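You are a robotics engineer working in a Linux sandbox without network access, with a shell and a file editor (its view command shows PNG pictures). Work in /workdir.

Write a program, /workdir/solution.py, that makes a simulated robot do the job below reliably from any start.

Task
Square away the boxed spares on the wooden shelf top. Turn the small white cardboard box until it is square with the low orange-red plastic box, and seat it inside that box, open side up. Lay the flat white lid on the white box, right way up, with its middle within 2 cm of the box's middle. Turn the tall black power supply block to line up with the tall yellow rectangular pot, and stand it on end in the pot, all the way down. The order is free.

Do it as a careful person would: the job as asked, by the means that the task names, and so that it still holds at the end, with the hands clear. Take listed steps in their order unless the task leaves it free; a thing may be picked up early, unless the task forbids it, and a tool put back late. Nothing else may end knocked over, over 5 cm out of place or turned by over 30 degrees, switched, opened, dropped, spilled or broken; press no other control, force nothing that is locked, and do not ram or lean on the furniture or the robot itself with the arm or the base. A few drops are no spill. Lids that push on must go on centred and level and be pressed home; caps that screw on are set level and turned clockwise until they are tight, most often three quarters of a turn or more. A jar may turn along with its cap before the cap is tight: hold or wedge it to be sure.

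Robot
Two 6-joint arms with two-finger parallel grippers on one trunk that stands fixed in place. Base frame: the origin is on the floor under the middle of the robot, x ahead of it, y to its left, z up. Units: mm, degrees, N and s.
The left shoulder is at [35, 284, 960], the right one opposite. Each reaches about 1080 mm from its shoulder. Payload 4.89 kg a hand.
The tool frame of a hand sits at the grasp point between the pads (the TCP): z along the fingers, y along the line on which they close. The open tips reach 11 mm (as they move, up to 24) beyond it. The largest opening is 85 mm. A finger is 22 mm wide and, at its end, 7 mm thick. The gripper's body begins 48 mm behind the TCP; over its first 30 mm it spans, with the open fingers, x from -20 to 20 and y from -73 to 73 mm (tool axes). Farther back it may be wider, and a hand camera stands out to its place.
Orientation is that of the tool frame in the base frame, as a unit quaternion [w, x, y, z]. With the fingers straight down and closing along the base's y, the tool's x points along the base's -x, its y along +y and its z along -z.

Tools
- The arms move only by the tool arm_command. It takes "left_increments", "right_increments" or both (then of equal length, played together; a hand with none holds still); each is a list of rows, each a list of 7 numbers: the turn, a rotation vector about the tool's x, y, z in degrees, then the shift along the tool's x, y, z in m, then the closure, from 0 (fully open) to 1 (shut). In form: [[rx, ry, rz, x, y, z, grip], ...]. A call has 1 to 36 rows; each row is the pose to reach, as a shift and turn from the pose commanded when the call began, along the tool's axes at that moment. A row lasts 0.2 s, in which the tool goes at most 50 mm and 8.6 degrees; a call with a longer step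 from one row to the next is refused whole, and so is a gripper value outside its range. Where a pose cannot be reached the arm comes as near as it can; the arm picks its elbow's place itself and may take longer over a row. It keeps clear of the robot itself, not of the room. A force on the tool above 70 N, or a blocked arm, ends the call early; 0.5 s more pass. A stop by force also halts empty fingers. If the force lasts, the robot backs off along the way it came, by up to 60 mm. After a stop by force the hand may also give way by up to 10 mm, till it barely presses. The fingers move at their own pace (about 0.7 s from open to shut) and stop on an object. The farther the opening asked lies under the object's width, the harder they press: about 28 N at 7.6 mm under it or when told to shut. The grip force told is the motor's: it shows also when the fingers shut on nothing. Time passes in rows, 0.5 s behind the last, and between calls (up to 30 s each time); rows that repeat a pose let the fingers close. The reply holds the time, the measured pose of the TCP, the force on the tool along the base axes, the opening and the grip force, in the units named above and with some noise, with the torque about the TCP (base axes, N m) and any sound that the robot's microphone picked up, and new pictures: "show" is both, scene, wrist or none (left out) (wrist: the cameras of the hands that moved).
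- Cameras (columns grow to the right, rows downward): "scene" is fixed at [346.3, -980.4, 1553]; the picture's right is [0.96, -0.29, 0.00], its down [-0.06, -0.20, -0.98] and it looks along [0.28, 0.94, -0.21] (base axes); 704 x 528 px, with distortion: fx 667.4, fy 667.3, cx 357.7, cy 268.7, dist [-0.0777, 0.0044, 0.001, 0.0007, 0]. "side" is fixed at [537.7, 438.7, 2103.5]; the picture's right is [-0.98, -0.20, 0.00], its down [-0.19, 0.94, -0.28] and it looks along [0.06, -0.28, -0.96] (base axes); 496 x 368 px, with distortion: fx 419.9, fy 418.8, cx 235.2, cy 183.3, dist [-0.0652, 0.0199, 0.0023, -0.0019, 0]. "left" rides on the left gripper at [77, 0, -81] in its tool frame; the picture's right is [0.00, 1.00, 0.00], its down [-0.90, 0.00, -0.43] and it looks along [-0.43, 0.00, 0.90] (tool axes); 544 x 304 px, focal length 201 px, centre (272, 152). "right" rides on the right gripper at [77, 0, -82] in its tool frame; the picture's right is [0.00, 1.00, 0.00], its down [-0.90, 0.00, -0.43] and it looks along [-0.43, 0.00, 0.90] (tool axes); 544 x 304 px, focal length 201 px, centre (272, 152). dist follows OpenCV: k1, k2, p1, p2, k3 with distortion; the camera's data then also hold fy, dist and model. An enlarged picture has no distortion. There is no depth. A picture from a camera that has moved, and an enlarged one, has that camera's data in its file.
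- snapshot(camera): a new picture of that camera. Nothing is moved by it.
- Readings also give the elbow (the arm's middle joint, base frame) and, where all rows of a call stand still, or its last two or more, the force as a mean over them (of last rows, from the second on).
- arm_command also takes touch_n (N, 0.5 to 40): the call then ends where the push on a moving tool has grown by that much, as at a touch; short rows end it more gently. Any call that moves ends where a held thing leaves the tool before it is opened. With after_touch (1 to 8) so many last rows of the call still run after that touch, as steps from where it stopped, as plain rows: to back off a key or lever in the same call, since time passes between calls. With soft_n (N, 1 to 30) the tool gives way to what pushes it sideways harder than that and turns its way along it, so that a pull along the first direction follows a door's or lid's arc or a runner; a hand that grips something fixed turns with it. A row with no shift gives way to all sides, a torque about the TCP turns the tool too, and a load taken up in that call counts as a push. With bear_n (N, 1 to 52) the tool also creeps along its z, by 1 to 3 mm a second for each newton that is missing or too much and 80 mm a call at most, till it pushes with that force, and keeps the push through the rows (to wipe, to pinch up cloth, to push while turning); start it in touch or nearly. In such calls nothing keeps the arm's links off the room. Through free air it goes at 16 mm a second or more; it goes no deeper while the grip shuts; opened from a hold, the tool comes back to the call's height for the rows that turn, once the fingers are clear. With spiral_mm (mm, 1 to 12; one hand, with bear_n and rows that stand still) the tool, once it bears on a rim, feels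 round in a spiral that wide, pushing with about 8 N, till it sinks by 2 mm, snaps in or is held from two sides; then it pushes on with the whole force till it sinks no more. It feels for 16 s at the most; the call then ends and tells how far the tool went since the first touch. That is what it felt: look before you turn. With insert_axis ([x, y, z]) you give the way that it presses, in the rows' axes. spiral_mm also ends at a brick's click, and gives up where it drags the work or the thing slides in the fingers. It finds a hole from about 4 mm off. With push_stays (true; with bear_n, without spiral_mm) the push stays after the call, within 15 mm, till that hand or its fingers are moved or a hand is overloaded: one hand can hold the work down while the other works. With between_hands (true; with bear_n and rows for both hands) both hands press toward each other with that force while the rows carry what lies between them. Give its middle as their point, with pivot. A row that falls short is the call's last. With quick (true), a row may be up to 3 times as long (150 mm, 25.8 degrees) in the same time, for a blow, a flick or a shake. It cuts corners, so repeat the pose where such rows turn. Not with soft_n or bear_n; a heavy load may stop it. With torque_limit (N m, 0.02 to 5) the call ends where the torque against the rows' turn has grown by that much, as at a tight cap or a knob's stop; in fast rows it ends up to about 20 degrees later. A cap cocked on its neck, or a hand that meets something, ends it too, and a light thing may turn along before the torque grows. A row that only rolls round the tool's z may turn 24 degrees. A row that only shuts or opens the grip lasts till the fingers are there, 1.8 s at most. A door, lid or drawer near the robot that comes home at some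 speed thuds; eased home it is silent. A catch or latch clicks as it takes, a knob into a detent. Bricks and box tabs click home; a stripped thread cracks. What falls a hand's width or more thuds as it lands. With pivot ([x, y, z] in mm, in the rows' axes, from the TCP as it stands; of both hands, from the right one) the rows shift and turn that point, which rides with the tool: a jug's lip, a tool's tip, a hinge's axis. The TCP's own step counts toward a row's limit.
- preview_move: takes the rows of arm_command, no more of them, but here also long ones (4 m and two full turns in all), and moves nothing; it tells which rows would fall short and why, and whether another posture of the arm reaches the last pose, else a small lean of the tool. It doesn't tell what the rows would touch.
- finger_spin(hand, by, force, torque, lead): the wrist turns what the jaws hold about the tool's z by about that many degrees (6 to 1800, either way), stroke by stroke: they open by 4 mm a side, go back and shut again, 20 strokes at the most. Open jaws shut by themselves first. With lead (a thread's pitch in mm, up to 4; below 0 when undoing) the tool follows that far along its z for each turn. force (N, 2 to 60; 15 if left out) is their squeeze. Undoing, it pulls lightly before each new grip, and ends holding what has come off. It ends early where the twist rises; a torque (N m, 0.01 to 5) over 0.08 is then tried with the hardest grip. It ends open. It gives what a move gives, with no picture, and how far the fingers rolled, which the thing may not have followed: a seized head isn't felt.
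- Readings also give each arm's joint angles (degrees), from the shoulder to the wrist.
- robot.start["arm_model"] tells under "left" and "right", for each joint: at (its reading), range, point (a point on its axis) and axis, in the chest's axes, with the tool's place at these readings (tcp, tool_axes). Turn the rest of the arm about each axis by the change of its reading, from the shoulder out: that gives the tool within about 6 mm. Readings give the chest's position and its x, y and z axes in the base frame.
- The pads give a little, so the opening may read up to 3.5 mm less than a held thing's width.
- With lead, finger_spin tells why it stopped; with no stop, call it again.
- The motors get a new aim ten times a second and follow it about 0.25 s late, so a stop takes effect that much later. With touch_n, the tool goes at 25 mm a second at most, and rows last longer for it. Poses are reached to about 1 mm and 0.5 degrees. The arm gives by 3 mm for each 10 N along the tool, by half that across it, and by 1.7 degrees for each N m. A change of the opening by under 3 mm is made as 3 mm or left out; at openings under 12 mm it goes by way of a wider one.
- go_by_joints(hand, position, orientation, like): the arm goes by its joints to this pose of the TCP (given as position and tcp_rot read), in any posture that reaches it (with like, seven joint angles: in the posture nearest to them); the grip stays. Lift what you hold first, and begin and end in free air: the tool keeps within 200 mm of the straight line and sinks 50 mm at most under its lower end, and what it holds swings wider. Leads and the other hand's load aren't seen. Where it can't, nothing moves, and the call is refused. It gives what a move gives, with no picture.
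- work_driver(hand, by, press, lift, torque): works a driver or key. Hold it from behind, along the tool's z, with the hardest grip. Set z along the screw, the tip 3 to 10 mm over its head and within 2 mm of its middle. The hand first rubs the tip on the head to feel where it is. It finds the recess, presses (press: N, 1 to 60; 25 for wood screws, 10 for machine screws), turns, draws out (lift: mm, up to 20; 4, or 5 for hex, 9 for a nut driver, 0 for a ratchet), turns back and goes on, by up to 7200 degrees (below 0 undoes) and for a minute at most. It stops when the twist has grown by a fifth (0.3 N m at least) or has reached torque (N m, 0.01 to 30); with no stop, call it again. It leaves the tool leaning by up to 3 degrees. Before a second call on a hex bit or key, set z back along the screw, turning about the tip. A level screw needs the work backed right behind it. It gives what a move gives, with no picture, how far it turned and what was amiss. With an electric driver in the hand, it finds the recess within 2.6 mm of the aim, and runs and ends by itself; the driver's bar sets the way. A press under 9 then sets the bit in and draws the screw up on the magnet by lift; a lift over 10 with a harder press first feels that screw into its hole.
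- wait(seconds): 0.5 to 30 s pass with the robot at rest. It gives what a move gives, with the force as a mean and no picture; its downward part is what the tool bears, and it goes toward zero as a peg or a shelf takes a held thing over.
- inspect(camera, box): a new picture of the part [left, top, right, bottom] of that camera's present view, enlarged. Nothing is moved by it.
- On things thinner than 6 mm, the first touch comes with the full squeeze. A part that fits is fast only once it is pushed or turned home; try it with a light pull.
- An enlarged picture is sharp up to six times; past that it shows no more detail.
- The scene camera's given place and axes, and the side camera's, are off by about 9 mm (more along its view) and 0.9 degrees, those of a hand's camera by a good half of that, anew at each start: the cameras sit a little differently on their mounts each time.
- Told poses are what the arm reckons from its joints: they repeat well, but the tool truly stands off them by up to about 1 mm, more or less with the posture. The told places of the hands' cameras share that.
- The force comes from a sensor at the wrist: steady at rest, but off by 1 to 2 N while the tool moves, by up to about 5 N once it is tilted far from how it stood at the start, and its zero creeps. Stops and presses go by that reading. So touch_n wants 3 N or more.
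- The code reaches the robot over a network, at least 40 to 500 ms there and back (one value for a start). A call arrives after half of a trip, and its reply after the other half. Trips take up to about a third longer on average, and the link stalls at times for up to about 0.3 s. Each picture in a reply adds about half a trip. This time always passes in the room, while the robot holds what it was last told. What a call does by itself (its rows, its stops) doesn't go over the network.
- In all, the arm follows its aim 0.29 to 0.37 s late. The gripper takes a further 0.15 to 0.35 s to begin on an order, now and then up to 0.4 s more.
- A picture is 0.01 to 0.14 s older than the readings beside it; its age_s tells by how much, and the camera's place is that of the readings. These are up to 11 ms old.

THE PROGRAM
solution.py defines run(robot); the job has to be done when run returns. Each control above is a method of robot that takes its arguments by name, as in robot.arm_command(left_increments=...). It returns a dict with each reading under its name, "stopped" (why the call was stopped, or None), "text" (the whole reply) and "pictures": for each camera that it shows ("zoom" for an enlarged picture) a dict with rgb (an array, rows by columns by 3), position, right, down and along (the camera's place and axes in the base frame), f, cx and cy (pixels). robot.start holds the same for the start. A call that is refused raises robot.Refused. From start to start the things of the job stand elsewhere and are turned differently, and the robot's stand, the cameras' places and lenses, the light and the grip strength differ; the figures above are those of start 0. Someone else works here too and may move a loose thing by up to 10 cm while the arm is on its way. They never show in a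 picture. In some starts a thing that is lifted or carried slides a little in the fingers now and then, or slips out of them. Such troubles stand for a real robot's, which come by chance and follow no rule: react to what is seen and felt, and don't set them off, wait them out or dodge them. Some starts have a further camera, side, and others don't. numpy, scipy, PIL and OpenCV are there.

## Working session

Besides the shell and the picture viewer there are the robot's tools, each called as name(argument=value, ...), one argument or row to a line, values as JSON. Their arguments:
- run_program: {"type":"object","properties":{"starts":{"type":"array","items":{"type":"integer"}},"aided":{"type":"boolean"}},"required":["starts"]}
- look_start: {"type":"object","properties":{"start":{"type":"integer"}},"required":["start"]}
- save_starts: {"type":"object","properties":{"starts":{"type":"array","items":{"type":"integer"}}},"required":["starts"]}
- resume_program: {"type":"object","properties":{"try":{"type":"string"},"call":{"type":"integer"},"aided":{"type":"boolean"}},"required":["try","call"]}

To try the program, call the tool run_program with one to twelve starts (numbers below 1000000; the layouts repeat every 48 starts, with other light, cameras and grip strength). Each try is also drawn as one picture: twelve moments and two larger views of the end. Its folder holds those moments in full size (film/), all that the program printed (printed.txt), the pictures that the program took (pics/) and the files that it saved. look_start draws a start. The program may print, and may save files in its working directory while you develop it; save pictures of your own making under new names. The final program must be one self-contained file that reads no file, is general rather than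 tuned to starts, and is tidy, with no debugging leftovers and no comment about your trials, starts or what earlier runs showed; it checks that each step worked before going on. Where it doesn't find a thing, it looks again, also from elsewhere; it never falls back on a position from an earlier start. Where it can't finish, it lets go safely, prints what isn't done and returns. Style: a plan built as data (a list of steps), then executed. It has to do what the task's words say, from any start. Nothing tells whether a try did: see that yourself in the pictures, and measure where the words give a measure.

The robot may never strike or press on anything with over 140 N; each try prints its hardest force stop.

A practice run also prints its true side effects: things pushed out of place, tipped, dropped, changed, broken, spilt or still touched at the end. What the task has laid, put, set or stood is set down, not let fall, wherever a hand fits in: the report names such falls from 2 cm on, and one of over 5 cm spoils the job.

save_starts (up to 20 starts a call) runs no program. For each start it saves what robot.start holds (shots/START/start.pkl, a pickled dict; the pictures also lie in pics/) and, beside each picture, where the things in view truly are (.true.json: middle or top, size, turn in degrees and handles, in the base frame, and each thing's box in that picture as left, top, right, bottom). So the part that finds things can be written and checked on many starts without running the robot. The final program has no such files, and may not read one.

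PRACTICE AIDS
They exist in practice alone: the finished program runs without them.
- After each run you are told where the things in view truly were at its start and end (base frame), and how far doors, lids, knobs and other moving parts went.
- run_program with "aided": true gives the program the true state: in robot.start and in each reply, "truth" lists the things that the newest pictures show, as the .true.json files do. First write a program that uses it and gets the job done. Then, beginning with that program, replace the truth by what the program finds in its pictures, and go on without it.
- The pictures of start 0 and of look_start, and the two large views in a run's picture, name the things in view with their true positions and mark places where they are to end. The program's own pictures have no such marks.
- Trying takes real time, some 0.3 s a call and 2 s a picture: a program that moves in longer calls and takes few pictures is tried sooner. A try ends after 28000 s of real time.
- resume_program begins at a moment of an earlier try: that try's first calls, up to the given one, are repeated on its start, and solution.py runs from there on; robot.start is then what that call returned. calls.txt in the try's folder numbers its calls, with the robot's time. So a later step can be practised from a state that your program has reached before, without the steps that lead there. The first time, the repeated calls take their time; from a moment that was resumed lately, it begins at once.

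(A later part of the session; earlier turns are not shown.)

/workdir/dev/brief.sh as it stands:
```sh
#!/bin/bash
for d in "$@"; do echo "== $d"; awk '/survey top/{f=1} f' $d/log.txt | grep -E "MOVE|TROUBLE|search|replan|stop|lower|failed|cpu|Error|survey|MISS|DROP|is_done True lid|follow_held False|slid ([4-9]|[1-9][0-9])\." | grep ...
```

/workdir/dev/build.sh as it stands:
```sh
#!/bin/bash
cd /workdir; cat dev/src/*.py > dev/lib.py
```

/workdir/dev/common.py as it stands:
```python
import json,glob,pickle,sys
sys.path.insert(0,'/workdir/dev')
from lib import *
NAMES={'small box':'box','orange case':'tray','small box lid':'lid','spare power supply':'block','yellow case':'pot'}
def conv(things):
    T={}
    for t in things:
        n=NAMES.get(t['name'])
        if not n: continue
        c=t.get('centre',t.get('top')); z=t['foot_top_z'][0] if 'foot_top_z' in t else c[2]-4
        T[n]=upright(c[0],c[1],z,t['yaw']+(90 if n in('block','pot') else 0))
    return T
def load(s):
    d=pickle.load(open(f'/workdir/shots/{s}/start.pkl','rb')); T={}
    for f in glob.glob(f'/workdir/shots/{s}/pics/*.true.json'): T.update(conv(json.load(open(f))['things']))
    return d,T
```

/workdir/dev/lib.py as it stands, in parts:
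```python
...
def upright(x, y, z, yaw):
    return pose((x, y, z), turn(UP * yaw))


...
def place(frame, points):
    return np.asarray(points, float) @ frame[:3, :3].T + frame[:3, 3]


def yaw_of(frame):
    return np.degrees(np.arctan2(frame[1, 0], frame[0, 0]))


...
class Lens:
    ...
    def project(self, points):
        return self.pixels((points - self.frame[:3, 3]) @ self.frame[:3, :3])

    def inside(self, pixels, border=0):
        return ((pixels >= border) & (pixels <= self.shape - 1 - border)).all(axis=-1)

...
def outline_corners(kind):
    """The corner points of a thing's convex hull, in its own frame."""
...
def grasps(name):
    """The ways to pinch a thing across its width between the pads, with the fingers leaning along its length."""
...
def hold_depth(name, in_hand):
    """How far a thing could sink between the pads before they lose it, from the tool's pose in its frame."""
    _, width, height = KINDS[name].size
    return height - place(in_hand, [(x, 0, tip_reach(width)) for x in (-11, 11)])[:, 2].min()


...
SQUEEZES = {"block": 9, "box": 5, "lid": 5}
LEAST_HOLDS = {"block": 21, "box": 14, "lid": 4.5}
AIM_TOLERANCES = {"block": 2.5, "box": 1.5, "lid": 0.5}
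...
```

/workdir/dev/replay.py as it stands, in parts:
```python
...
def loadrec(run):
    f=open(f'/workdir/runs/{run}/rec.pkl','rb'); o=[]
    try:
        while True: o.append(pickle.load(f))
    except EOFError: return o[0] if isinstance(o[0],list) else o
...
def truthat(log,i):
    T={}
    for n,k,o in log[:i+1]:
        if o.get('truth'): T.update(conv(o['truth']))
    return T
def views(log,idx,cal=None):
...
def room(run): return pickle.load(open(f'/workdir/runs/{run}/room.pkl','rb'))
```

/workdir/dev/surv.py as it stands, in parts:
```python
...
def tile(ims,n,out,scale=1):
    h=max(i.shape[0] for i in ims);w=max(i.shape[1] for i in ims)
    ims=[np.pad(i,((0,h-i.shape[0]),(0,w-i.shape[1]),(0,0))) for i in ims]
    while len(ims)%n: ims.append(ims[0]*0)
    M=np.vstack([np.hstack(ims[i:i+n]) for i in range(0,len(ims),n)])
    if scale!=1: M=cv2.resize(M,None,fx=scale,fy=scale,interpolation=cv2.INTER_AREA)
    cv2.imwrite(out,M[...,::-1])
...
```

run_program(
  starts=[48,49,51,52,54,55,56],
  aided=true,
)

```text
start 48: the program ran to its end; ended at 316 s after 283 calls; force stops 0; side effects: none; picture: runs/027_start48/film.png
truly, at the start (base frame, mm): small box middle [670.0, 294.0, 1142.0], turned -82.0 degrees; orange case top [737.0, 154.0, 1104.0], turned 50.0 degrees; small box lid middle [665.0, 497.0, 1105.0], turned 15.0 degrees; spare power supply middle [756.0, -70.0, 1197.0], turned -130.0 degrees; yellow case top [910.0, 68.0, 1104.0], turned -45.0 degrees
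truly, at the end (base frame, mm): small box middle [736.0, 155.0, 1146.0], turned -129.0 degrees; orange case top [737.0, 155.0, 1104.0], turned 50.0 degrees; small box lid middle [737.0, 155.0, 1186.0], turned 51.0 degrees; spare power supply middle [910.0, 69.0, 1201.0], turned -46.0 degrees; yellow case top [909.0, 68.0, 1104.0], turned -45.0 degrees

start 49: the program ran to its end; ended at 410 s after 308 calls; force stops 0; side effects: none; picture: runs/027_start49/film.png
truly, at the start (base frame, mm): small box middle [617.0, 187.0, 1142.0], turned -15.0 degrees; orange case top [735.0, 101.0, 1104.0], turned 64.0 degrees; small box lid middle [590.0, 379.0, 1105.0], turned 15.0 degrees; spare power supply middle [768.0, -134.0, 1197.0], turned -161.0 degrees; yellow case top [888.0, -28.0, 1104.0], turned 132.0 degrees
truly, at the end (base frame, mm): small box middle [735.0, 102.0, 1146.0], turned 64.0 degrees; orange case top [734.0, 101.0, 1104.0], turned 64.0 degrees; small box lid middle [735.0, 101.0, 1186.0], turned 64.0 degrees; spare power supply middle [888.0, -28.0, 1201.0], turned 133.0 degrees; yellow case top [888.0, -28.0, 1104.0], turned 132.0 degrees

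start 51: the program ran to its end; ended at 492 s after 323 calls; force stops 0; side effects: none; picture: runs/027_start51/film.png
truly, at the start (base frame, mm): small box middle [624.0, 118.0, 1142.0], turned 46.0 degrees; orange case top [734.0, 67.0, 1104.0], turned -41.0 degrees; small box lid middle [562.0, 357.0, 1105.0], turned 15.0 degrees; spare power supply middle [784.0, -70.0, 1197.0], turned -114.0 degrees; yellow case top [910.0, -3.0, 1104.0], turned -45.0 degrees
truly, at the end (base frame, mm): small box middle [734.0, 66.0, 1146.0], turned -41.0 degrees; orange case top [734.0, 67.0, 1104.0], turned -41.0 degrees; small box lid middle [734.0, 66.0, 1186.0], turned -41.0 degrees; spare power supply middle [910.0, -4.0, 1201.0], turned -45.0 degrees; yellow case top [909.0, -3.0, 1104.0], turned -45.0 degrees
seat the white box in the orange-red box: the white box is not seen as it was

start 52: the program ran to its end; ended at 409 s after 357 calls; force stops 0; side effects: none; picture: runs/027_start52/film.png
truly, at the start (base frame, mm): small box middle [601.0, 133.0, 1142.0], turned 14.0 degrees; orange case top [828.0, 41.0, 1104.0], turned 56.0 degrees; small box lid middle [665.0, 370.0, 1105.0], turned 15.0 degrees; spare power supply middle [842.0, -226.0, 1197.0], turned 127.0 degrees; yellow case top [945.0, -38.0, 1104.0], turned -45.0 degrees
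truly, at the end (base frame, mm): small box middle [828.0, 40.0, 1146.0], turned 56.0 degrees; orange case top [828.0, 40.0, 1104.0], turned 56.0 degrees; small box lid middle [827.0, 40.0, 1186.0], turned 56.0 degrees; spare power supply middle [946.0, -39.0, 1201.0], turned 135.0 degrees
stand the power supply in the yellow pot: the right hand did not get there: stopped in row 9 (right hand): the held thing left the tool; the commanded pose is now the measured one
stand the power supply in the yellow pot: the right hand did not get there: stopped in row 6 (right hand): the held thing left the tool; the commanded pose is now the measured one
seat the white box in the orange-red box: the white box is not seen as it was

start 54: the program ran to its end; ended at 294 s after 281 calls; force stops 0; side effects: none; picture: runs/027_start54/film.png
truly, at the start (base frame, mm): small box middle [560.0, 163.0, 1142.0], turned -2.0 degrees; orange case top [706.0, -14.0, 1104.0], turned 124.0 degrees; small box lid middle [563.0, 377.0, 1105.0], turned 15.0 degrees; spare power supply middle [832.0, -107.0, 1197.0], turned -82.0 degrees; yellow case top [910.0, -3.0, 1104.0], turned -45.0 degrees; plastic box middle [706.0, -14.0, 1127.0], turned 124.0 degrees
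truly, at the end (base frame, mm): small box middle [705.0, -14.0, 1146.0], turned 124.0 degrees; orange case top [706.0, -14.0, 1104.0], turned 124.0 degrees; small box lid middle [705.0, -13.0, 1186.0], turned -56.0 degrees; spare power supply middle [910.0, -4.0, 1201.0], turned -44.0 degrees; yellow case top [910.0, -3.0, 1104.0], turned -45.0 degrees

start 55: the program ran to its end; ended at 424 s after 300 calls; force stops 0; side effects: none; picture: runs/027_start55/film.png
truly, at the start (base frame, mm): small box middle [608.0, 89.0, 1142.0], turned -80.0 degrees; orange case top [766.0, 26.0, 1104.0], turned -33.0 degrees; small box lid middle [655.0, 287.0, 1105.0], turned 15.0 degrees; spare power supply middle [785.0, -165.0, 1197.0], turned 11.0 degrees; yellow case top [915.0, -114.0, 1104.0], turned 131.0 degrees
truly, at the end (base frame, mm): small box middle [766.0, 26.0, 1146.0], turned -33.0 degrees; orange case top [767.0, 26.0, 1104.0], turned -33.0 degrees; small box lid middle [766.0, 26.0, 1186.0], turned -33.0 degrees; spare power supply middle [913.0, -114.0, 1201.0], turned 131.0 degrees; yellow case top [915.0, -114.0, 1104.0], turned 131.0 degrees

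start 56: the program ran to its end; ended at 473 s after 359 calls; force stops 0; side effects: none; picture: runs/027_start56/film.png
truly, at the start (base frame, mm): small box middle [625.0, 157.0, 1142.0], turned 97.0 degrees; orange case top [718.0, 13.0, 1104.0], turned 50.0 degrees; small box lid middle [634.0, 357.0, 1105.0], turned 15.0 degrees; spare power supply middle [882.0, -184.0, 1197.0], turned 12.0 degrees; yellow case top [945.0, -38.0, 1104.0], turned -45.0 degrees; plastic box middle [718.0, 13.0, 1127.0], turned 50.0 degrees
truly, at the end (base frame, mm): small box middle [717.0, 13.0, 1146.0], turned 50.0 degrees; orange case top [718.0, 13.0, 1104.0], turned 49.0 degrees; small box lid middle [718.0, 14.0, 1186.0], turned 50.0 degrees; spare power supply middle [945.0, -38.0, 1201.0], turned -45.0 degrees; yellow case top [945.0, -38.0, 1104.0], turned -45.0 degrees
```

```bash
cd /workdir; W=190 dev/brief.sh runs/027_start52 runs/027_start51 runs/027_start56; rm -rf runs/*/pics
```

```text
== runs/027_start52
#48 survey top 1099.8 t=87.5
MOVE lift block  tilt 0 pot r t85 b20 z164 l0 h154 e21 c7.7 allow 0
     #75 stop stopped in row 9 (right hand): the held thing left the tool; the commanded 
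#75 carry TROUBLE the right hand did not get there: stopped in row 9 (right hand): the held thing left the tool; the commanded pose is now the measured one
MOVE lift block  tilt 0 pot r t85 b20 z164 l0 h154 e22 c7.4 allow 0
#105 follow_held True lrsdd block s0.83/358.0 d0.8(0.0 -0.6 -0.1) pot s0.87/365.0 d0.6(0.3 -0.5 -0.3) -> (0.0 -0.6 -0.1) slid 22.2 0.2
#105 replan r t85 b20 z186 l6 h159 e25 c7.4
     #106 stop stopped in row 6 (right hand): the held thing left the tool; the commanded 
#106 carry TROUBLE the right hand did not get there: stopped in row 6 (right hand): the held thing left the tool; the commanded pose is now the measured one
MOVE lift block  tilt 0 pot r t85 b20 z164 l0 h154 e22 c7.4 allow 0
#169 lower [ 0.3 -0.5  0.7]
MOVE lift box  tilt 0 tray r t40 b0 z79 l0 h79 e29 c4.0 allow 0
#188 check MISS {'box'} lrsd box s0.14/269.0 d1.5(-73.4 -18.2 0.2)
#188 approach TROUBLE the white box is not seen as it was
#197 check MISS {'box'} lrsdd box s0.14/292.0 d1.9(-77.2 -19.0 0.2) tray s0.86/344.0 d0.7(1.0 -1.1 -0.2)
#203 check MISS {'box'} lrsd box s0.19/344.0 d1.4(-70.1 -17.6 0.1)
#207 search box 0.88 (1.8 -1.2 0.2)
MOVE lift box  tilt 0 tray r t40 b0 z79 l0 h79 e29 c4.0 allow 0
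#263 follow_held True lrsd box s0.86/110.0 d0.9(0.6 0.9 -1.3) tray s0.80/166.0 d0.6(1.2 0.0 -0.5) -> (0.6 0.9 -1.3) slid 6.1 0.4
#263 lower [-0.5  0.5  8.8]
MOVE lift lid  tilt 0 box r t45 b50 z24 l0 h36 e29 c11.4 allow 0
#336 lower [-0.1 -0.   0.1]
#343 is_done True lid true [-0.6  0.8  0. ] y0 t0 seen [0.3 1.4 0.4] t0.7
#355 is_done True lid true [-0.6  0.8  0. ] y0 t0 seen [0.  0.3 0.6] t1.1
cpu 32 pics 243 rss 310
== runs/027_start51
#46 survey top 1100.4 t=106.8
MOVE lift block  tilt 0 pot r t85 b20 z164 l0 h154 e34 c7.0 allow 0
#99 follow_held True lrssd block s0.86/346.0 d0.7(0.1 -0.9 0.5) pot s0.92/248.0 d0.6(-0.0 -0.8 -0.1) -> (0.1 -0.9 0.5) slid 5.7 0.6
#99 replan r t85 b19 z169 l0 h154 e33 c7.0
#113 lower [ 0.  -1.   1.1]
MOVE lift box  tilt 0 tray l t15 b0 z78 l0 h79 e34 c3.7 allow 0
#132 check MISS {'box'} lrsd box s0.06/345.0 d1.1(28.0 -60.7 0.1)
#132 approach TROUBLE the white box is not seen as it was
#141 check MISS {'box'} lrsdd box s0.13/401.0 d1.2(26.2 -57.8 0.2) tray s0.95/340.0 d0.7(0.2 -1.0 -0.2)
#147 check MISS {'box'} lrsd box s0.17/380.0 d1.6(26.4 -58.1 0.1)
#151 search box 0.94 (0.4 -0.5 0.1)
MOVE lift box  tilt 0 tray l t15 b0 z78 l0 h79 e34 c1.2 allow 0
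#185 follow_held True lrssdd box s0.91/320.0 d0.7(0.3 -0.0 0.1) tray s0.92/321.0 d0.6(1.0 -0.7 -0.5) -> (0.3 -0.0 0.1) slid 4.5 1.0
#229 lower [0.3 0.1 0.5]
MOVE lift lid  tilt 0 box l t15 b4 z24 l0 h36 e38 c2.3 allow 0
#302 lower [ 0.  -0.6  5.1]
#309 is_done True lid true [0. 0. 0.] y0 t0 seen [-0.3  0.4  0.3] t0.2
#321 is_done True lid true [0. 0. 0.] y0 t0 seen [-0.1  0.5  0.2] t0.3
cpu 29 pics 230 rss 294
== runs/027_start56
#52 survey top 1100.3 t=97.8
MOVE swivel block  tilt 0 None swivel right c5.9 allow 0
#79 check MISS {'block'} lrsd block s0.39/433.0 d0.8(-16.6 5.1 0.7) pot s0.87/328.0 d0.7(-1.4 -1.8 0.2)
#85 check MISS {'block'} lrsd block s0.29/488.0 d0.8(-13.6 -5.5 0.8)
#89 search block 0.83 (-1.1 -1.7 0.7)
MOVE lift block  tilt 0 pot r t85 b20 z164 l0 h154 e23 c7.4 allow 0
#148 lower [-0.  -0.9  0.3]
MOVE lift box  tilt 0 tray r t25 b0 z79 l0 h79 e34 c1.5 allow 0
#203 lower [0.  0.4 0.1]
MOVE lift lid  tilt 0 box l t40 b4 z24 l0 h36 e25 c5.5 allow 0
#281 lower [-0.4  0.4  4.8]
MOVE lift lid  tilt 4 box r t15 b40 z24 l0 h36 e33 c5.2 allow 0
#338 lower [-0.1  0.   3.5]
#345 is_done True lid true [ 1.4 -0.1  0. ] y0 t0 seen [ 0.5 -0.  -0. ] t0.4
#357 is_done True lid true [ 1.4 -0.1  0. ] y0 t0 seen [ 0.6 -0.3 -0.1] t0.6
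cpu 31 pics 250 rss 312
```

View /workdir/runs/027_start52/film.png

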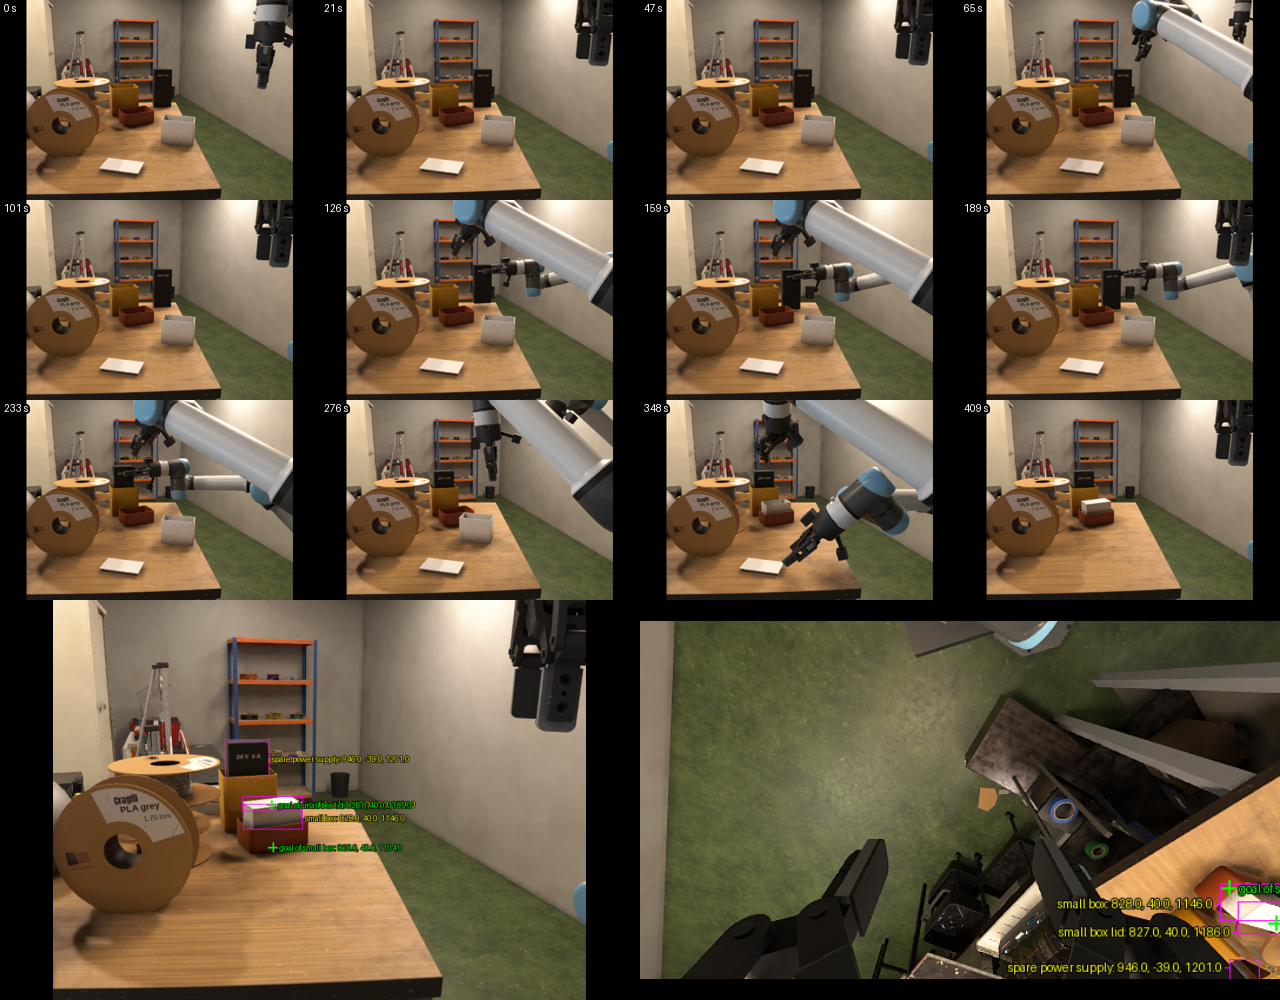

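```bash
cd /workdir/dev; python3 -c "
from t_plan import *
for n in ('block','box','lid'):
  o={}
  for g in grasps(n):
    G=g.tool; t=np.degrees(np.arccos(-G[2,2]))*(1 if G[2,0]<0 else -1)
    o[(round(t),round(np.hypot(*G[:2,3])),round(G[2,3]))]=(round(hold_depth(n,G)),round(float(g.cost),1))
  print(n,' '.join(f'{k[0]}/{k[1]}/{k[2]}:{v[0]}({v[1]})' for k,v in sorted(o.items()) if k[0]>=0 and k[0]%10 in(0,5) and (n=='block' or k[0]%20==0)))
"; sed -n '/survey top/,$p' ../runs/027_start52/log.txt | head -24 | cut -c1-200
```

```text
block 0/0/171:45(0.4) 5/0/171:46(0.3) 10/0/171:47(0.3) 15/0/173:45(0.4) 20/0/175:44(0.5) 25/0/177:42(0.7) 30/0/177:42(0.7) 35/0/179:40(0.9) 40/0/181:37(1.0) 45/0/183:35(1.3) 50/20/179:38(4.2) 55/20/181:35(4.4) 55/30/160:56(6.6) 55/30/168:48(6.0) 60/18/183:32(4.2) 60/28/160:55(6.0) 60/28/166:49(5.6) 65/22/177:37(4.7) 65/26/160:54(5.5) 65/26/164:50(5.2) 70/22/179:34(4.9) 70/24/160:53(5.0) 70/24/164:49(4.9) 75/20/181:30(4.7) 75/24/160:51(5.0) 75/24/164:47(5.0) 80/22/160:50(4.6) 80/22/164:46(4.6) 80/22/171:39(4.8) 85/20/160:48(4.2) 85/20/164:44(4.3) 85/20/171:37(4.5)
box 0/0/76:28(0.0) 0/15/76:28(1.0) 20/0/79:28(0.5) 20/15/79:28(1.5) 40/0/79:28(1.0) 40/15/79:28(2.0) 60/30/76:28(3.5)
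lid 0/0/21:9(0.0) 0/30/21:9(3.0) 0/44/21:9(4.4) 20/4/24:9(1.0) 20/26/24:9(4.0) 20/40/24:9(5.4) 40/4/24:9(2.0) 40/34/24:9(5.0) 40/48/24:9(6.4)
#48 survey top 1099.8 t=87.5
#53 check ok lrsdd block s0.83/244.0 d0.9(0.5 -1.7 0.3 y0.1 t0.0/0) pot s0.89/258.0 d0.7(1.2 -1.6 -0.5 y0.6 t0.1/0)
#53 is_done False block true [-205.8  -60.1   -4. ] y-8 t0 seen [-206.9  -57.7   -4. ] t0.0
MOVE lift block  tilt 0 pot r t85 b20 z164 l0 h154 e21 c7.7 allow 0
#60 check ok lrsd block s0.83/393.0 d0.7(0.1 -1.2 0.4 y-0.9 t0.0/0)
#65 check ok lrsd block s0.83/351.0 d0.7(-0.1 -1.1 0.5 y-1.2 t0.0/0)
#74 follow_held True lrsdd block s0.88/347.0 d0.8(0.5 -1.1 -0.3 y-1.1 t0.3/0) pot s0.89/342.0 d0.6(0.4 -0.9 -0.4 y0.3 t0.1/0) -> (0.5 -1.1 -0.3 y-1.1 t0.3/0) slid 0.5 0.4
     #75 stop stopped in row 9 (right hand): the held thing left the tool; the commanded 
#75 carry TROUBLE the right hand did not get there: stopped in row 9 (right hand): the held thing left the tool; the commanded pose is now the measured one
#84 check ok lrsdd block s0.86/422.0 d0.7(0.7 -0.4 0.3 y-0.3 t0.0/0) pot s0.87/373.0 d0.6(0.5 -0.8 -0.5 y0.4 t0.1/0)
#84 is_done False block true [-142.1  -43.1   -4. ] y-4 t0 seen [-142.  -42.   -4.] t0.0
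MOVE lift block  tilt 0 pot r t85 b20 z164 l0 h154 e22 c7.4 allow 0
#91 check ok lrsd block s0.81/390.0 d0.7(0.6 -0.3 0.3 y-0.3 t0.0/0)
#96 check ok lrsd block s0.81/344.0 d0.7(0.6 -0.3 0.3 y-0.3 t0.0/0)
#105 follow_held True lrsdd block s0.83/358.0 d0.8(0.0 -0.6 -0.1 y-0.2 t0.4/0) pot s0.87/365.0 d0.6(0.3 -0.5 -0.3 y0.5 t0.0/0) -> (0.0 -0.6 -0.1 y-0.2 t0.4/0) slid 22.2 0.2
#105 replan r t85 b20 z186 l6 h159 e25 c7.4
     #106 stop stopped in row 6 (right hand): the held thing left the tool; the commanded 
#106 carry TROUBLE the right hand did not get there: stopped in row 6 (right hand): the held thing left the tool; the commanded pose is now the measured one
#115 check ok lrsdd block s0.82/421.0 d0.7(0.3 -0.0 0.2 y-0.4 t0.1/0) pot s0.86/373.0 d0.7(0.4 -0.6 -0.4 y0.4 t0.0/0)
#115 is_done False block true [-142.8  -42.4   -4. ] y-3 t0 seen [-142.8  -41.    -4. ] t0.0
MOVE lift block  tilt 0 pot r t85 b20 z164 l0 h154 e22 c7.4 allow 0
#122 check ok lrsd block s0.80/392.0 d0.7(0.3 0.0 0.3 y-0.3 t0.0/0)
#127 check ok lrsd block s0.80/349.0 d0.7(0.3 -0.0 0.3 y-0.3 t0.0/0)
#136 follow_held True lrsdd block s0.88/391.0 d0.8(-0.1 -0.4 0.0 y-0.3 t0.4/0) pot s0.90/364.0 d0.6(0.3 -0.4 -0.3 y0.4 t0.0/0) -> (-0.1 -0.4 0.0 y-0.3 t0.4/0) slid 0.5 0.2
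```

```bash
cd /workdir/dev; sed -i 's/LEAST_HOLDS = {"block": 21,/LEAST_HOLDS = {"block": 24,/' src/80_job.py; ./build.sh; grep -n "^LEAST_HOLDS" lib.py
```

```text
1712:LEAST_HOLDS = {"block": 24, "box": 14, "lid": 4.5}
```

run_program(
  starts=[57,58,60,62,63,64,65,67],
  aided=true,
)

```text
start 57: the program ran to its end; ended at 263 s after 263 calls; force stops 0; side effects: none; picture: runs/028_start57/film.png
truly, at the start (base frame, mm): small box middle [786.0, 146.0, 1142.0], turned 137.0 degrees; orange case top [684.0, -21.0, 1104.0], turned -8.0 degrees; small box lid middle [643.0, 332.0, 1105.0], turned 15.0 degrees; spare power supply middle [788.0, -131.0, 1197.0], turned 144.0 degrees; yellow case top [910.0, -3.0, 1104.0], turned -45.0 degrees; plastic box middle [684.0, -21.0, 1127.0], turned -8.0 degrees
truly, at the end (base frame, mm): small box middle [683.0, -20.0, 1146.0], turned 172.0 degrees; orange case top [684.0, -20.0, 1104.0], turned -8.0 degrees; small box lid middle [683.0, -20.0, 1186.0], turned -8.0 degrees; spare power supply middle [909.0, -2.0, 1201.0], turned 135.0 degrees; yellow case top [910.0, -3.0, 1104.0], turned -45.0 degrees

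start 58: the program ran to its end; ended at 514 s after 359 calls; force stops 0; side effects: none; picture: runs/028_start58/film.png
truly, at the start (base frame, mm): small box middle [608.0, 99.0, 1142.0], turned -89.0 degrees; orange case top [741.0, 17.0, 1104.0], turned -9.0 degrees; small box lid middle [535.0, 272.0, 1105.0], turned 15.0 degrees; spare power supply middle [727.0, -167.0, 1197.0], turned -107.0 degrees
truly, at the end (base frame, mm): small box middle [741.0, 17.0, 1146.0], turned -9.0 degrees; orange case top [741.0, 17.0, 1104.0], turned -9.0 degrees; small box lid middle [742.0, 16.0, 1186.0], turned -9.0 degrees; spare power supply middle [847.0, -110.0, 1201.0], turned -50.0 degrees
stand the power supply in the yellow pot: the power supply has slid too far in the fingers
stand the power supply in the yellow pot: the power supply has slid too far in the fingers
seat the white box in the orange-red box: the white box is not seen as it was

start 60: the program ran to its end; ended at 379 s after 380 calls; force stops 0; side effects: none; picture: runs/028_start60/film.png
truly, at the start (base frame, mm): small box middle [513.0, -318.0, 1142.0], turned -108.0 degrees; orange case top [565.0, -531.0, 1104.0], turned -14.0 degrees; small box lid middle [690.0, -182.0, 1105.0], turned -30.0 degrees; spare power supply middle [419.0, -715.0, 1197.0], turned -17.0 degrees; yellow case top [546.0, -675.0, 1104.0], turned -6.0 degrees; plastic box middle [565.0, -531.0, 1127.0], turned -14.0 degrees; storage pot middle [546.0, -675.0, 1165.0], turned -6.0 degrees
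truly, at the end (base frame, mm): small box middle [565.0, -530.0, 1146.0], turned 166.0 degrees; orange case top [565.0, -531.0, 1104.0], turned -14.0 degrees; small box lid middle [565.0, -530.0, 1186.0], turned -14.0 degrees; spare power supply middle [546.0, -674.0, 1201.0], turned -7.0 degrees; plastic box middle [565.0, -531.0, 1127.0], turned -14.0 degrees; storage pot middle [546.0, -675.0, 1165.0], turned -6.0 degrees
lay the lid on the white box: the right hand did not get there: stopped in row 11 (right hand): the force on the tool changed by as much as was asked; the commanded pose now lies on the row's line, as far along as the tool got

start 62: the program ran to its end; ended at 296 s after 273 calls; force stops 0; side effects: none; picture: runs/028_start62/film.png
truly, at the start (base frame, mm): small box middle [645.0, 187.0, 1142.0], turned 30.0 degrees; orange case top [774.0, 133.0, 1104.0], turned 129.0 degrees; small box lid middle [637.0, 448.0, 1105.0], turned 15.0 degrees; spare power supply middle [734.0, -7.0, 1197.0], turned -160.0 degrees; yellow case top [929.0, -2.0, 1104.0], turned 42.0 degrees
truly, at the end (base frame, mm): small box middle [773.0, 133.0, 1146.0], turned 129.0 degrees; orange case top [774.0, 133.0, 1104.0], turned 129.0 degrees; small box lid middle [773.0, 133.0, 1186.0], turned -51.0 degrees; spare power supply middle [930.0, -2.0, 1201.0], turned -138.0 degrees; yellow case top [929.0, -2.0, 1104.0], turned 42.0 degrees

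start 63: the program ran to its end; ended at 640 s after 601 calls; force stops 0; side effects: none; picture: runs/028_start63/film.png
truly, at the start (base frame, mm): small box middle [646.0, 213.0, 1142.0], turned -106.0 degrees; orange case top [667.0, 5.0, 1104.0], turned -99.0 degrees; small box lid middle [616.0, 420.0, 1105.0], turned 15.0 degrees; spare power supply middle [789.0, -189.0, 1197.0], turned 100.0 degrees; yellow case top [872.0, 4.0, 1104.0], turned 42.0 degrees; plastic box middle [667.0, 5.0, 1127.0], turned -99.0 degrees
truly, at the end (base frame, mm): small box middle [667.0, 5.0, 1146.0], turned -99.0 degrees; orange case top [667.0, 5.0, 1104.0], turned -99.0 degrees; small box lid middle [667.0, 6.0, 1186.0], turned -99.0 degrees; spare power supply middle [870.0, 3.0, 1201.0], turned 42.0 degrees; yellow case top [872.0, 4.0, 1104.0], turned 42.0 degrees
stand the power supply in the yellow pot: the left hand did not get there: stopped in row 10 (left hand): the held thing left the tool; the commanded pose is now the measured one
stand the power supply in the yellow pot: the left hand did not get there: stopped in row 5 (left hand): the held thing left the tool; the commanded pose is now the measured one
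seat the white box in the orange-red box: the left hand did not get there: stopped in row 6 (left hand): the held thing left the tool; the commanded pose is now the measured one
lay the lid on the white box: the left hand did not get there: stopped in row 19 (left hand): the held thing left the tool; the commanded pose is now the measured one
lay the lid on the white box: the white lid is not seen as it was

start 64: the program ran to its end; ended at 344 s after 268 calls; force stops 0; side effects: none; picture: runs/028_start64/film.png
truly, at the start (base frame, mm): small box middle [702.0, 198.0, 1142.0], turned 148.0 degrees; orange case top [691.0, -30.0, 1104.0], turned -158.0 degrees; small box lid middle [596.0, 346.0, 1105.0], turned 15.0 degrees; spare power supply middle [842.0, -120.0, 1197.0], turned -110.0 degrees; yellow case top [910.0, -3.0, 1104.0], turned -45.0 degrees; plastic box middle [691.0, -30.0, 1127.0], turned -158.0 degrees
truly, at the end (base frame, mm): small box middle [691.0, -30.0, 1146.0], turned -158.0 degrees; orange case top [691.0, -30.0, 1104.0], turned -158.0 degrees; small box lid middle [691.0, -30.0, 1186.0], turned 22.0 degrees; spare power supply middle [908.0, -2.0, 1201.0], turned -45.0 degrees; yellow case top [910.0, -3.0, 1104.0], turned -45.0 degrees

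start 65: the program ran to its end; ended at 343 s after 248 calls; force stops 0; side effects: none; picture: runs/028_start65/film.png
truly, at the start (base frame, mm): small box middle [598.0, 130.0, 1142.0], turned 41.0 degrees; orange case top [730.0, 50.0, 1104.0], turned 14.0 degrees; small box lid middle [585.0, 276.0, 1105.0], turned 15.0 degrees; spare power supply middle [787.0, -69.0, 1197.0], turned 151.0 degrees; yellow case top [910.0, -3.0, 1104.0], turned -45.0 degrees
truly, at the end (base frame, mm): small box middle [731.0, 50.0, 1146.0], turned 14.0 degrees; orange case top [730.0, 50.0, 1104.0], turned 14.0 degrees; small box lid middle [731.0, 50.0, 1186.0], turned 14.0 degrees; spare power supply middle [909.0, -2.0, 1201.0], turned 135.0 degrees; yellow case top [909.0, -3.0, 1104.0], turned -45.0 degrees

start 67: the program ran to its end; ended at 319 s after 308 calls; force stops 0; side effects: none; picture: runs/028_start67/film.png
truly, at the start (base frame, mm): small box middle [558.0, 168.0, 1142.0], turned 124.0 degrees; orange case top [673.0, 74.0, 1104.0], turned -45.0 degrees; small box lid middle [546.0, 356.0, 1105.0], turned 15.0 degrees; spare power supply middle [706.0, -78.0, 1197.0], turned -87.0 degrees; yellow case top [834.0, 7.0, 1104.0], turned -32.0 degrees; plastic box middle [673.0, 74.0, 1127.0], turned -45.0 degrees; storage pot middle [834.0, 7.0, 1165.0], turned -32.0 degrees; insulating tape middle [754.0, -89.0, 909.0], turned -45.0 degrees
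truly, at the end (base frame, mm): small box middle [673.0, 74.0, 1146.0], turned 135.0 degrees; orange case top [673.0, 74.0, 1104.0], turned -45.0 degrees; small box lid middle [673.0, 74.0, 1186.0], turned -45.0 degrees; spare power supply middle [833.0, 8.0, 1201.0], turned -30.0 degrees; yellow case top [834.0, 7.0, 1104.0], turned -32.0 degrees
lay the lid on the white box: the white lid is not seen as it was
```

```bash
cd /workdir; W=150 dev/brief.sh runs/028_start58 runs/028_start63; sed -n '/MOVE lift lid/,$p' runs/028_start60/log.txt | grep -v follow_held | cut -c1-170 | head -16; rm -rf runs/*/pics
```

```text
== runs/028_start58
#48 survey top 1099.1 t=102.6
MOVE lift block  tilt 0 pot r t60 b18 z183 l0 h154 e40 c5.5 allow 0
#71 follow_held True lrsd block s0.84/251.0 d1.0(1.5 0.6 -1.6) pot s0.80/394.0 d0.6(1.6 0.4 -1.4) -> (1.5 0.6 -1.6) slid 23.4 0.3
#71 carry TROUBLE the power supply has slid too far in the fingers
#72 replan r t60 b14 z206 l0 h22 e79 c5.5
#82 lower [-0.4 -0.1  0.3]
MOVE lift block  tilt 0 pot r t60 b18 z183 l0 h154 e41 c5.5 allow 0
#109 follow_held True lrsd block s0.87/256.0 d1.0(1.4 0.3 -0.7) pot s0.81/391.0 d0.7(1.7 0.3 -1.6) -> (1.4 0.3 -0.7) slid 21.7 0.3
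#109 carry TROUBLE the power supply has slid too far in the fingers
#110 replan r t60 b13 z204 l0 h22 e80 c5.5
#125 lower [0.4 0.3 0.4]
MOVE lift block  tilt 0 pot r t60 b18 z183 l0 h154 e41 c5.5 allow 0
#174 lower [-0.5 -0.2  1.6]
MOVE lift box  tilt 0 tray l t20 b0 z79 l0 h79 e33 c1.3 allow 0
#192 check MISS {'box'} lrsd box s0.03/283.0 d1.9(-29.0 -53.0 -0.9)
#192 approach TROUBLE the white box is not seen as it was
#200 check MISS {'box'} lrsd box s0.03/298.0 d2.4(-31.7 -49.6 -0.9) tray s0.76/342.0 d0.6(1.1 -0.2 -1.4)
#206 check MISS {'box'} lrsd box s0.01/375.0 d2.3(-29.3 -52.6 -0.9)
#210 search box 0.87 (0.3 -0.1 -0.9)
MOVE lift box  tilt 0 tray l t20 b0 z79 l0 h79 e32 c1.4 allow 0
#275 lower [-0. -0.  0.]
MOVE lift lid  tilt 0 box l t20 b4 z24 l0 h36 e37 c2.5 allow 0
#313 follow_held True lrsd lid s0.80/150.0 d0.7(-0.0 0.4 -1.3) box s0.90/150.0 d0.6(1.2 0.1 -1.1) -> (0.0 0.4 -1.3) slid 4.7 6.6
#313 replan l t13 b6 z27 l0 h36 e18 c2.5
#338 follow_held True lrsd lid s0.76/152.0 d0.8(0.6 1.3 -1.7) box s0.65/30.0 d0.7(1.1 0.4 -1.0) -> (0.7 1.3 -1.6) slid 4.0 3.9
#338 lower [ 0.4 -0.   8.4]
#345 is_done True lid true [ 1.1 -0.8  0. ] y0 t0 seen [-0.1  0.2  0.1] t0.2
#357 is_done True lid true [ 1.1 -0.8  0. ] y0 t0 seen [0.  0.2 0.4] t0.3
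cpu 33 pics 245 rss 297
== runs/028_start63
#50 survey top 1100.6 t=81.6
MOVE lift block  tilt 0 None r t25 b0 z177 l0 h22 e32 c0.8 allow 0
#80 lower [ 0.6 -0.3 -0.2]
MOVE lift block  tilt 0 pot l t70 b24 z164 l0 h154 e37 c6.1 allow 0
     #109 stop stopped in row 10 (left hand): the held thing left the tool; the commanded 
#109 carry TROUBLE the left hand did not get there: stopped in row 10 (left hand): the held thing left the tool; the commanded pose is now the measure
#117 check MISS {'block'} lrsd block s0.43/355.0 d0.9(5.0 1.7 0.8) pot s0.68/282.0 d0.7(1.3 -0.8 0.3)
MOVE lift block  tilt 0 pot l t70 b22 z179 l0 h154 e32 c6.0 allow 0
     #144 stop stopped in row 5 (left hand): the held thing left the tool; the commanded p
#144 carry TROUBLE the left hand did not get there: stopped in row 5 (left hand): the held thing left the tool; the commanded pose is now the measured
MOVE lift block  tilt 0 pot l t70 b22 z179 l0 h154 e32 c6.0 allow 0
#210 lower [-1.   0.5  0.9]
MOVE lift box  tilt 0 tray l t-25 b0 z79 l0 h79 e34 c1.6 allow 0
     #244 stop stopped in row 6 (left hand): the held thing left the tool; the commanded p
#244 carry TROUBLE the left hand did not get there: stopped in row 6 (left hand): the held thing left the tool; the commanded pose is now the measured
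#253 check MISS {'box'} llrsd box s0.04/357.0 d1.6(5.0 -43.0 0.8) tray s0.93/339.0 d0.6(0.9 -0.6 0.3)
#259 check MISS {'box'} lrsd box s0.05/392.0 d1.3(4.5 -42.6 0.8)
#263 search box 0.90 (1.6 -0.5 0.8)
MOVE lift box  tilt 0 tray l t-25 b0 z79 l0 h79 e34 c1.5 allow 0
#325 lower [ 0.5 -0.1 -0.4]
MOVE lift lid UP tilt 0 None l t0 b0 z21 l0 h22 e79 c0.1 allow 0
#380 lower [ 0.  -0.3  1.6]
MOVE turn over lid UP tilt 0 None l t-45 b50 z24 l112 h93 e112 c13.2 allow 0
     #407 stop stopped in row 19 (left hand): the held thing left the tool; the commanded 
#407 turn_over TROUBLE the left hand did not get there: stopped in row 19 (left hand): the held thing left the tool; the commanded pose is now the mea
#418 check MISS {'lid'} lrrssdd lid s0.20/251.0 d1.9(-7.9 -19.2 1.4) box s0.83/134.0 d0.7(3.3 -1.5 1.2) ev0.39 UP alt0.30
#424 check MISS {'lid'} lrsd lid s0.17/252.0 d1.6(-8.5 -19.0 1.4) ev0.32 UP alt0.18
#428 search lid 0.86 (2.9 1.0 1.4)
MOVE turn over lid UP tilt 0 None l t40 b48 z24 l112 h95 e103 c10.0 allow 0
MOVE lift lid  tilt 180 box l t-20 b4 z24 l0 h36 e35 c2.7 allow 0
#468 approach TROUBLE the white lid is not seen as it was
MOVE turn over lid UP tilt 180 None l t40 b48 z24 l112 h95 e103 c9.9 allow 0
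MOVE lift lid  tilt 0 box l t15 b4 z24 l0 h36 e30 c2.7 allow 0
#580 lower [-0.5  0.5 -0.2]
#587 is_done True lid true [-1.  -0.2  0. ] y0 t0 seen [0.4 0.2 0.1] t0.2
#599 is_done True lid true [-1.  -0.2  0. ] y0 t0 seen [ 0.4  0.2 -0. ] t0.2
cpu 47 pics 395 rss 306
MOVE lift lid  tilt 0 box r t0 b0 z21 l0 h36 e56 c1.7 allow 0
#185 check ok lrsd lid s0.87/212.0 d0.7(0.6 1.2 -0.2 y-0.1 t0.0/0) ev0.82 alt0.69
     #186 stop stopped in row 11 (right hand): the force on the tool changed by as much as
#186 approach TROUBLE the right hand did not get there: stopped in row 11 (right hand): the force on the tool changed by as much as was asked; the commanded pose now lies
#196 check MISS {'lid'} llrsdd lid s0.02/213.0 d2.5(77.3 17.4 -0.2 y7.9 t0.0/0) box s0.93/127.0 d0.7(0.1 0.7 -0.3 y-0.4 t0.0/0) ev0.85 alt0.02
#202 check MISS {'lid'} lrsd lid s0.01/256.0 d4.7(86.8 12.3 -0.2 y10.9 t0.0/0) ev0.87 alt0.02
#206 search lid 0.95 (0.1 1.0 -0.2 y-0.2 t0.0/0)
#210 check ok lrsd lid s0.94/246.0 d0.7(0.0 1.1 -0.2 y-0.2 t0.0/0) ev0.93 alt0.73
#210 is_done False lid true [  37.1 -335.   -81. ] y-25 t0 seen [-39.7 335.  -81. ] t0.0
MOVE lift lid  tilt 0 box r t0 b0 z21 l0 h36 e73 c1.6 allow 0
#217 check ok lrsd lid s0.87/201.0 d0.7(-0.1 0.9 -0.1 y-0.1 t0.0/0) ev0.91 alt0.70
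#222 check ok lrsd lid s0.87/158.0 d0.7(-0.2 0.9 -0.1 y-0.1 t0.0/0) ev0.71 alt0.63
     #258 stop stopped in row 12 (right hand): the force on the tool changed by as much as
#261 lower [0.9 0.2 5.7]
#267 check ok lrs lid s0.88/150.0 d1.0(-0.3 0.9 -0.8 y0.5 t4.1/4) box s0.67/20.0 d0.9(-0.3 0.6 -0.0 y-0.5 t0.0/0) ev0.83 alt0.53
#267 is_done False lid true [-1.  -0.2  0. ] y-1 t4 seen [1.3 0.6 4.3] t4.1
```

```bash
cd /workdir; grep -n "lid s" runs/028_start63/log.txt | grep -v follow_held | sed -E 's/ box s[^e]*ev/ ev/' | cut -c1-130 | head -24; echo; cat runs/02[78]_start*/log.txt | grep " alt" | grep "check ok" | sed -E 's/.*lid s([0-9.]+)\/([0-9]+).* t[0-9.]+\/([0-9]+)\).* ev[0-9.]+( UP)? alt([0-9.]+).*/\1 \5 \2 \4/' | awk '{d=$2-$1; if(d>-0.03) print}' | sort | head -40
```

```text
5:#16 align_camera True s tray s0.77/67.0 d1.0(4.1 -1.8 0.0 y0.1 t0.0/0) pot s0.41/118.0 d1.0(3.9 -0.4 -0.1 y0.6 t0.0/0) box s0.88
6:#16 align_camera True d tray s0.62/68.0 d1.0(5.0 -2.0 -0.1 y0.1 t0.0/0) pot s0.81/68.0 d1.0(3.0 -0.5 -0.2 y0.6 t0.0/0) box s0.87
13:#50 adopt lllrrrllrrllrrlllrrrrrlllrrrsd tray s0.82/1214.0 d0.6(1.4 -0.8 0.7 y-0.0 t0.0/0) pot s0.87/1861.0 d0.6(0.2 -1.0 0.4 y
85:#339 check ok lrrssdd lid s0.91/166.0 d0.8(-0.8 -1.5 1.5 y-0.1 t0.0/0) ev0.84 UP alt0.79
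88:#346 check ok lrsd lid s0.77/231.0 d0.7(0.6 -1.2 1.2 y-0.1 t0.0/0) ev0.86 UP alt0.74
89:#351 check ok lrsd lid s0.73/184.0 d0.7(0.8 -1.4 1.1 y-0.2 t0.0/0) ev0.78 UP alt0.78
97:#390 check ok lrrssdd lid s0.81/216.0 d0.7(1.3 0.3 1.1 y-0.2 t0.0/0) ev0.89 UP alt0.85
100:#397 check ok lrsd lid s0.78/239.0 d0.6(1.7 0.5 1.4 y-0.4 t0.0/0) ev0.97 UP alt0.81
101:#402 check ok lrsd lid s0.80/216.0 d0.6(1.7 0.7 1.4 y-0.4 t0.0/0) ev0.90 UP alt0.80
104:#418 check MISS {'lid'} lrrssdd lid s0.20/251.0 d1.9(-7.9 -19.2 1.4 y-0.4 t0.0/0) ev0.39 UP alt0.30
105:#424 check MISS {'lid'} lrsd lid s0.17/252.0 d1.6(-8.5 -19.0 1.4 y-0.6 t0.0/0) ev0.32 UP alt0.18
107:#432 check ok lrsd lid s0.84/252.0 d0.6(2.2 0.9 1.3 y-0.3 t0.0/0) ev0.90 UP alt0.72
110:#439 check ok lrsd lid s0.80/250.0 d0.6(2.7 1.5 1.3 y-0.3 t0.0/0) ev0.91 UP alt0.72
111:#444 check ok lrsd lid s0.82/226.0 d0.7(3.2 1.3 1.3 y-0.4 t0.0/0) ev0.89 UP alt0.71
112:#461 check ok llrssdd lid s0.62/243.0 d0.6(0.2 -1.1 0.9 y0.4 t0.0/180) ev0.90 alt0.72
115:#468 check ok lrsd lid s0.78/229.0 d0.7(2.0 -0.8 1.0 y0.5 t0.0/180) ev0.85 UP alt0.62
117:#478 check ok lrssdd lid s0.84/253.0 d0.7(2.6 -0.5 0.9 y0.5 t0.0/180) ev0.89 UP alt0.61
120:#485 check ok lrsd lid s0.92/250.0 d0.6(2.4 -0.0 0.5 y0.3 t0.0/180) ev0.91 UP alt0.49
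121:#490 check ok lrsd lid s0.91/224.0 d0.6(2.3 -0.3 0.5 y0.3 t0.0/180) ev0.88 UP alt0.48
122:#507 check ok llrssdd lid s0.95/244.0 d0.5(2.3 -0.3 0.9 y0.0 t0.0/0) ev0.91 alt0.57
125:#514 check ok lrsd lid s0.93/230.0 d0.5(1.8 -0.4 0.7 y0.0 t0.0/0) ev0.86 alt0.62
126:#519 check ok lrsd lid s0.91/193.0 d0.6(1.6 -0.4 0.7 y0.0 t0.0/0) ev0.67 alt0.58
140:#587 check ok lrsd lid s0.86/215.0 d0.8(1.0 -1.2 1.0 y0.3 t0.2/0) ev0.97 alt0.70
144:#595 check ok lrsd ev0.96 alt0.74

0.62 0.72 243 
0.73 0.78 184  UP
0.78 0.81 239  UP
0.80 0.79 215 
0.80 0.80 216  UP
0.80 0.82 192 
0.81 0.80 115 
0.81 0.85 216  UP
0.82 0.83 200 
0.84 0.86 213 
0.85 0.87 213 
0.87 0.90 181 
0.89 0.88 241 
0.89 0.91 118 
0.90 0.88 241 
0.90 0.88 241 
```

```bash
cd /workdir/dev; cat surv.py | head -40; cat t_flip.py
```

```text
from common import *
import os,re
def surveys():
    out={}
    for f in sorted(glob.glob('/workdir/runs/*/survey.pkl')):
        if '/004_' in f: continue
        out[int(re.search(r'start(\d+)',f).group(1))]=f
    return out
def loadsurvey(s): return pickle.load(open(surveys()[s],'rb'))
def tile(ims,n,out,scale=1):
    h=max(i.shape[0] for i in ims);w=max(i.shape[1] for i in ims)
    ims=[np.pad(i,((0,h-i.shape[0]),(0,w-i.shape[1]),(0,0))) for i in ims]
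    while len(ims)%n: ims.append(ims[0]*0)
    M=np.vstack([np.hstack(ims[i:i+n]) for i in range(0,len(ims),n)])
    if scale!=1: M=cv2.resize(M,None,fx=scale,fy=scale,interpolation=cv2.INTER_AREA)
    cv2.imwrite(out,M[...,::-1])
def mkviews(d,key='views'):
    arms={h:Arm(d['start'],h) for h in HANDS}
    return [View(v['camera'],v['picture'],np.vstack([whole_arm(arms[h],v['joints'][h])[0] for h in HANDS])) for v in d[key]]
def truth(s,d):
    T=dict(d['T'])
    return T
def draw(v,things,names=None,reach=4,k=1):
    im=cv2.resize(np.clip(v.rgb,0,255).astype(np.uint8),None,fx=k,fy=k,interpolation=cv2.INTER_CUBIC)
    for n in names or things:
        p,px,nr=outline(v,n,things)
        if not len(p): continue
        sc=v.focal[0]/((place(things[n],p)-v.frame[:3,3])@v.frame[:3,2])
        o,q=find_edges(v,KINDS[n].colour,px,nr,np.maximum(reach*sc,2))
        for a,b,c in zip(px,px+o[:,None]*nr,q):
            cv2.circle(im,tuple(np.round((a+.5)*k-.5).astype(int)),1,(0,255,0),-1)
            if c>0.1: cv2.circle(im,tuple(np.round((b+.5)*k-.5).astype(int)),1,(255,0,255),-1)
    return im
def err(A,B): return (*(A[:2,3]-B[:2,3]).round(1),round(wrap(yaw_of(A)-yaw_of(B),180),1))
def fe(e): return '(%.1f %.1f %.1f)'%e
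def hmap(H,things):
    im=cv2.applyColorMap(np.clip(H/400*255,0,255).astype(np.uint8),cv2.COLORMAP_JET)[...,::-1]*(H>0)[...,None]
    im=cv2.resize(im.astype(np.uint8),None,fx=4,fy=4,interpolation=cv2.INTER_NEAREST)
    for n,t in things.items():
        a,b,c=KINDS[n].size; P=(place(t,[(a/2,b/2,0),(-a/2,b/2,0),(-a/2,-b/2,0),(a/2,-b/2,0)])[:,:2]-GRID_ORIGIN)/CELL*4+1.5
import sys,re
from replay import *
import lib
UPR=KINDS['lid']
def kind(inset,fl=2.5): return replace(UPR,levels=((0,0),(fl,0),(11,inset/0.707)))
for run in sys.argv[1:]:
    log=loadrec(run); things,cl,top,cal=room(run)
    L=open(f'/workdir/runs/{run}/log.txt').read().splitlines(); n=0
    for l in L:
        m=re.match(r'#(\d+) check (?:ok|MISS \{.*\}) (\w+) lid',l)
        if not m: continue
        i=int(m.group(1)); T=truthat(log,i)
        raw=[t for n_,k,o in log[:i+1] for t in o.get('truth') or [] if NAMES.get(t['name'])=='lid'][-1]
        tilt=raw.get('tilt',0)
        if 5<tilt<175: continue
        n+=1
        if n>14: break
        v=views(log,range(i-len(m.group(2))+1,i+1),cal)
        c=np.array(raw['centre']); T['lid']=upright(c[0],c[1],top if c[2]<1110 else c[2]-5.5,yaw_of(T['lid']))
        out=[]
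        for k in (UPR,kind(3),kind(4)):
            lib.KINDS['lid']=k
            f=fit_outlines(v,T,{'lid':RESTING if c[2]<1110 else np.diag([5,5,.5,.3,.3,5])**2},cal,NEAR_REACHES)
            out.append('%.2f (%.1f %.1f)'%(f.support['lid'],*(f.things['lid']-T['lid'])[:2,3]))
        print(run,i,m.group(2),'tilt',tilt,'z',c[2],f.in_view['lid'],*out)
    del log
```

```bash
cd /workdir/dev; cat > t.py <<'E'
from replay import *
log=loadrec('028_start63'); things,cl,top,cal=room('028_start63')
ims=[]
for i,n in ((339,7),(485,4)):
    T=truthat(log,i); c=T['lid']; 
    for v in views(log,range(i-n+1,i+1),cal):
        px=v.project(place(upright(*c[:2,3],1100,yaw_of(c)),outline_corners(UPTURNED_LID)))
        if not v.inside(px).all(): continue
        lo=np.maximum(0,px.min(0)-12).astype(int); hi=(px.max(0)+12).astype(int)
        im=np.clip(v.rgb[lo[1]:hi[1],lo[0]:hi[0]],0,255).astype(np.uint8); k=min(320/im.shape[1],220/im.shape[0])
        ims.append(cv2.resize(im,None,fx=k,fy=k,interpolation=cv2.INTER_CUBIC))
tile(ims,4,'t.png')
E
python3 t.py
```

```text
(no output)
```

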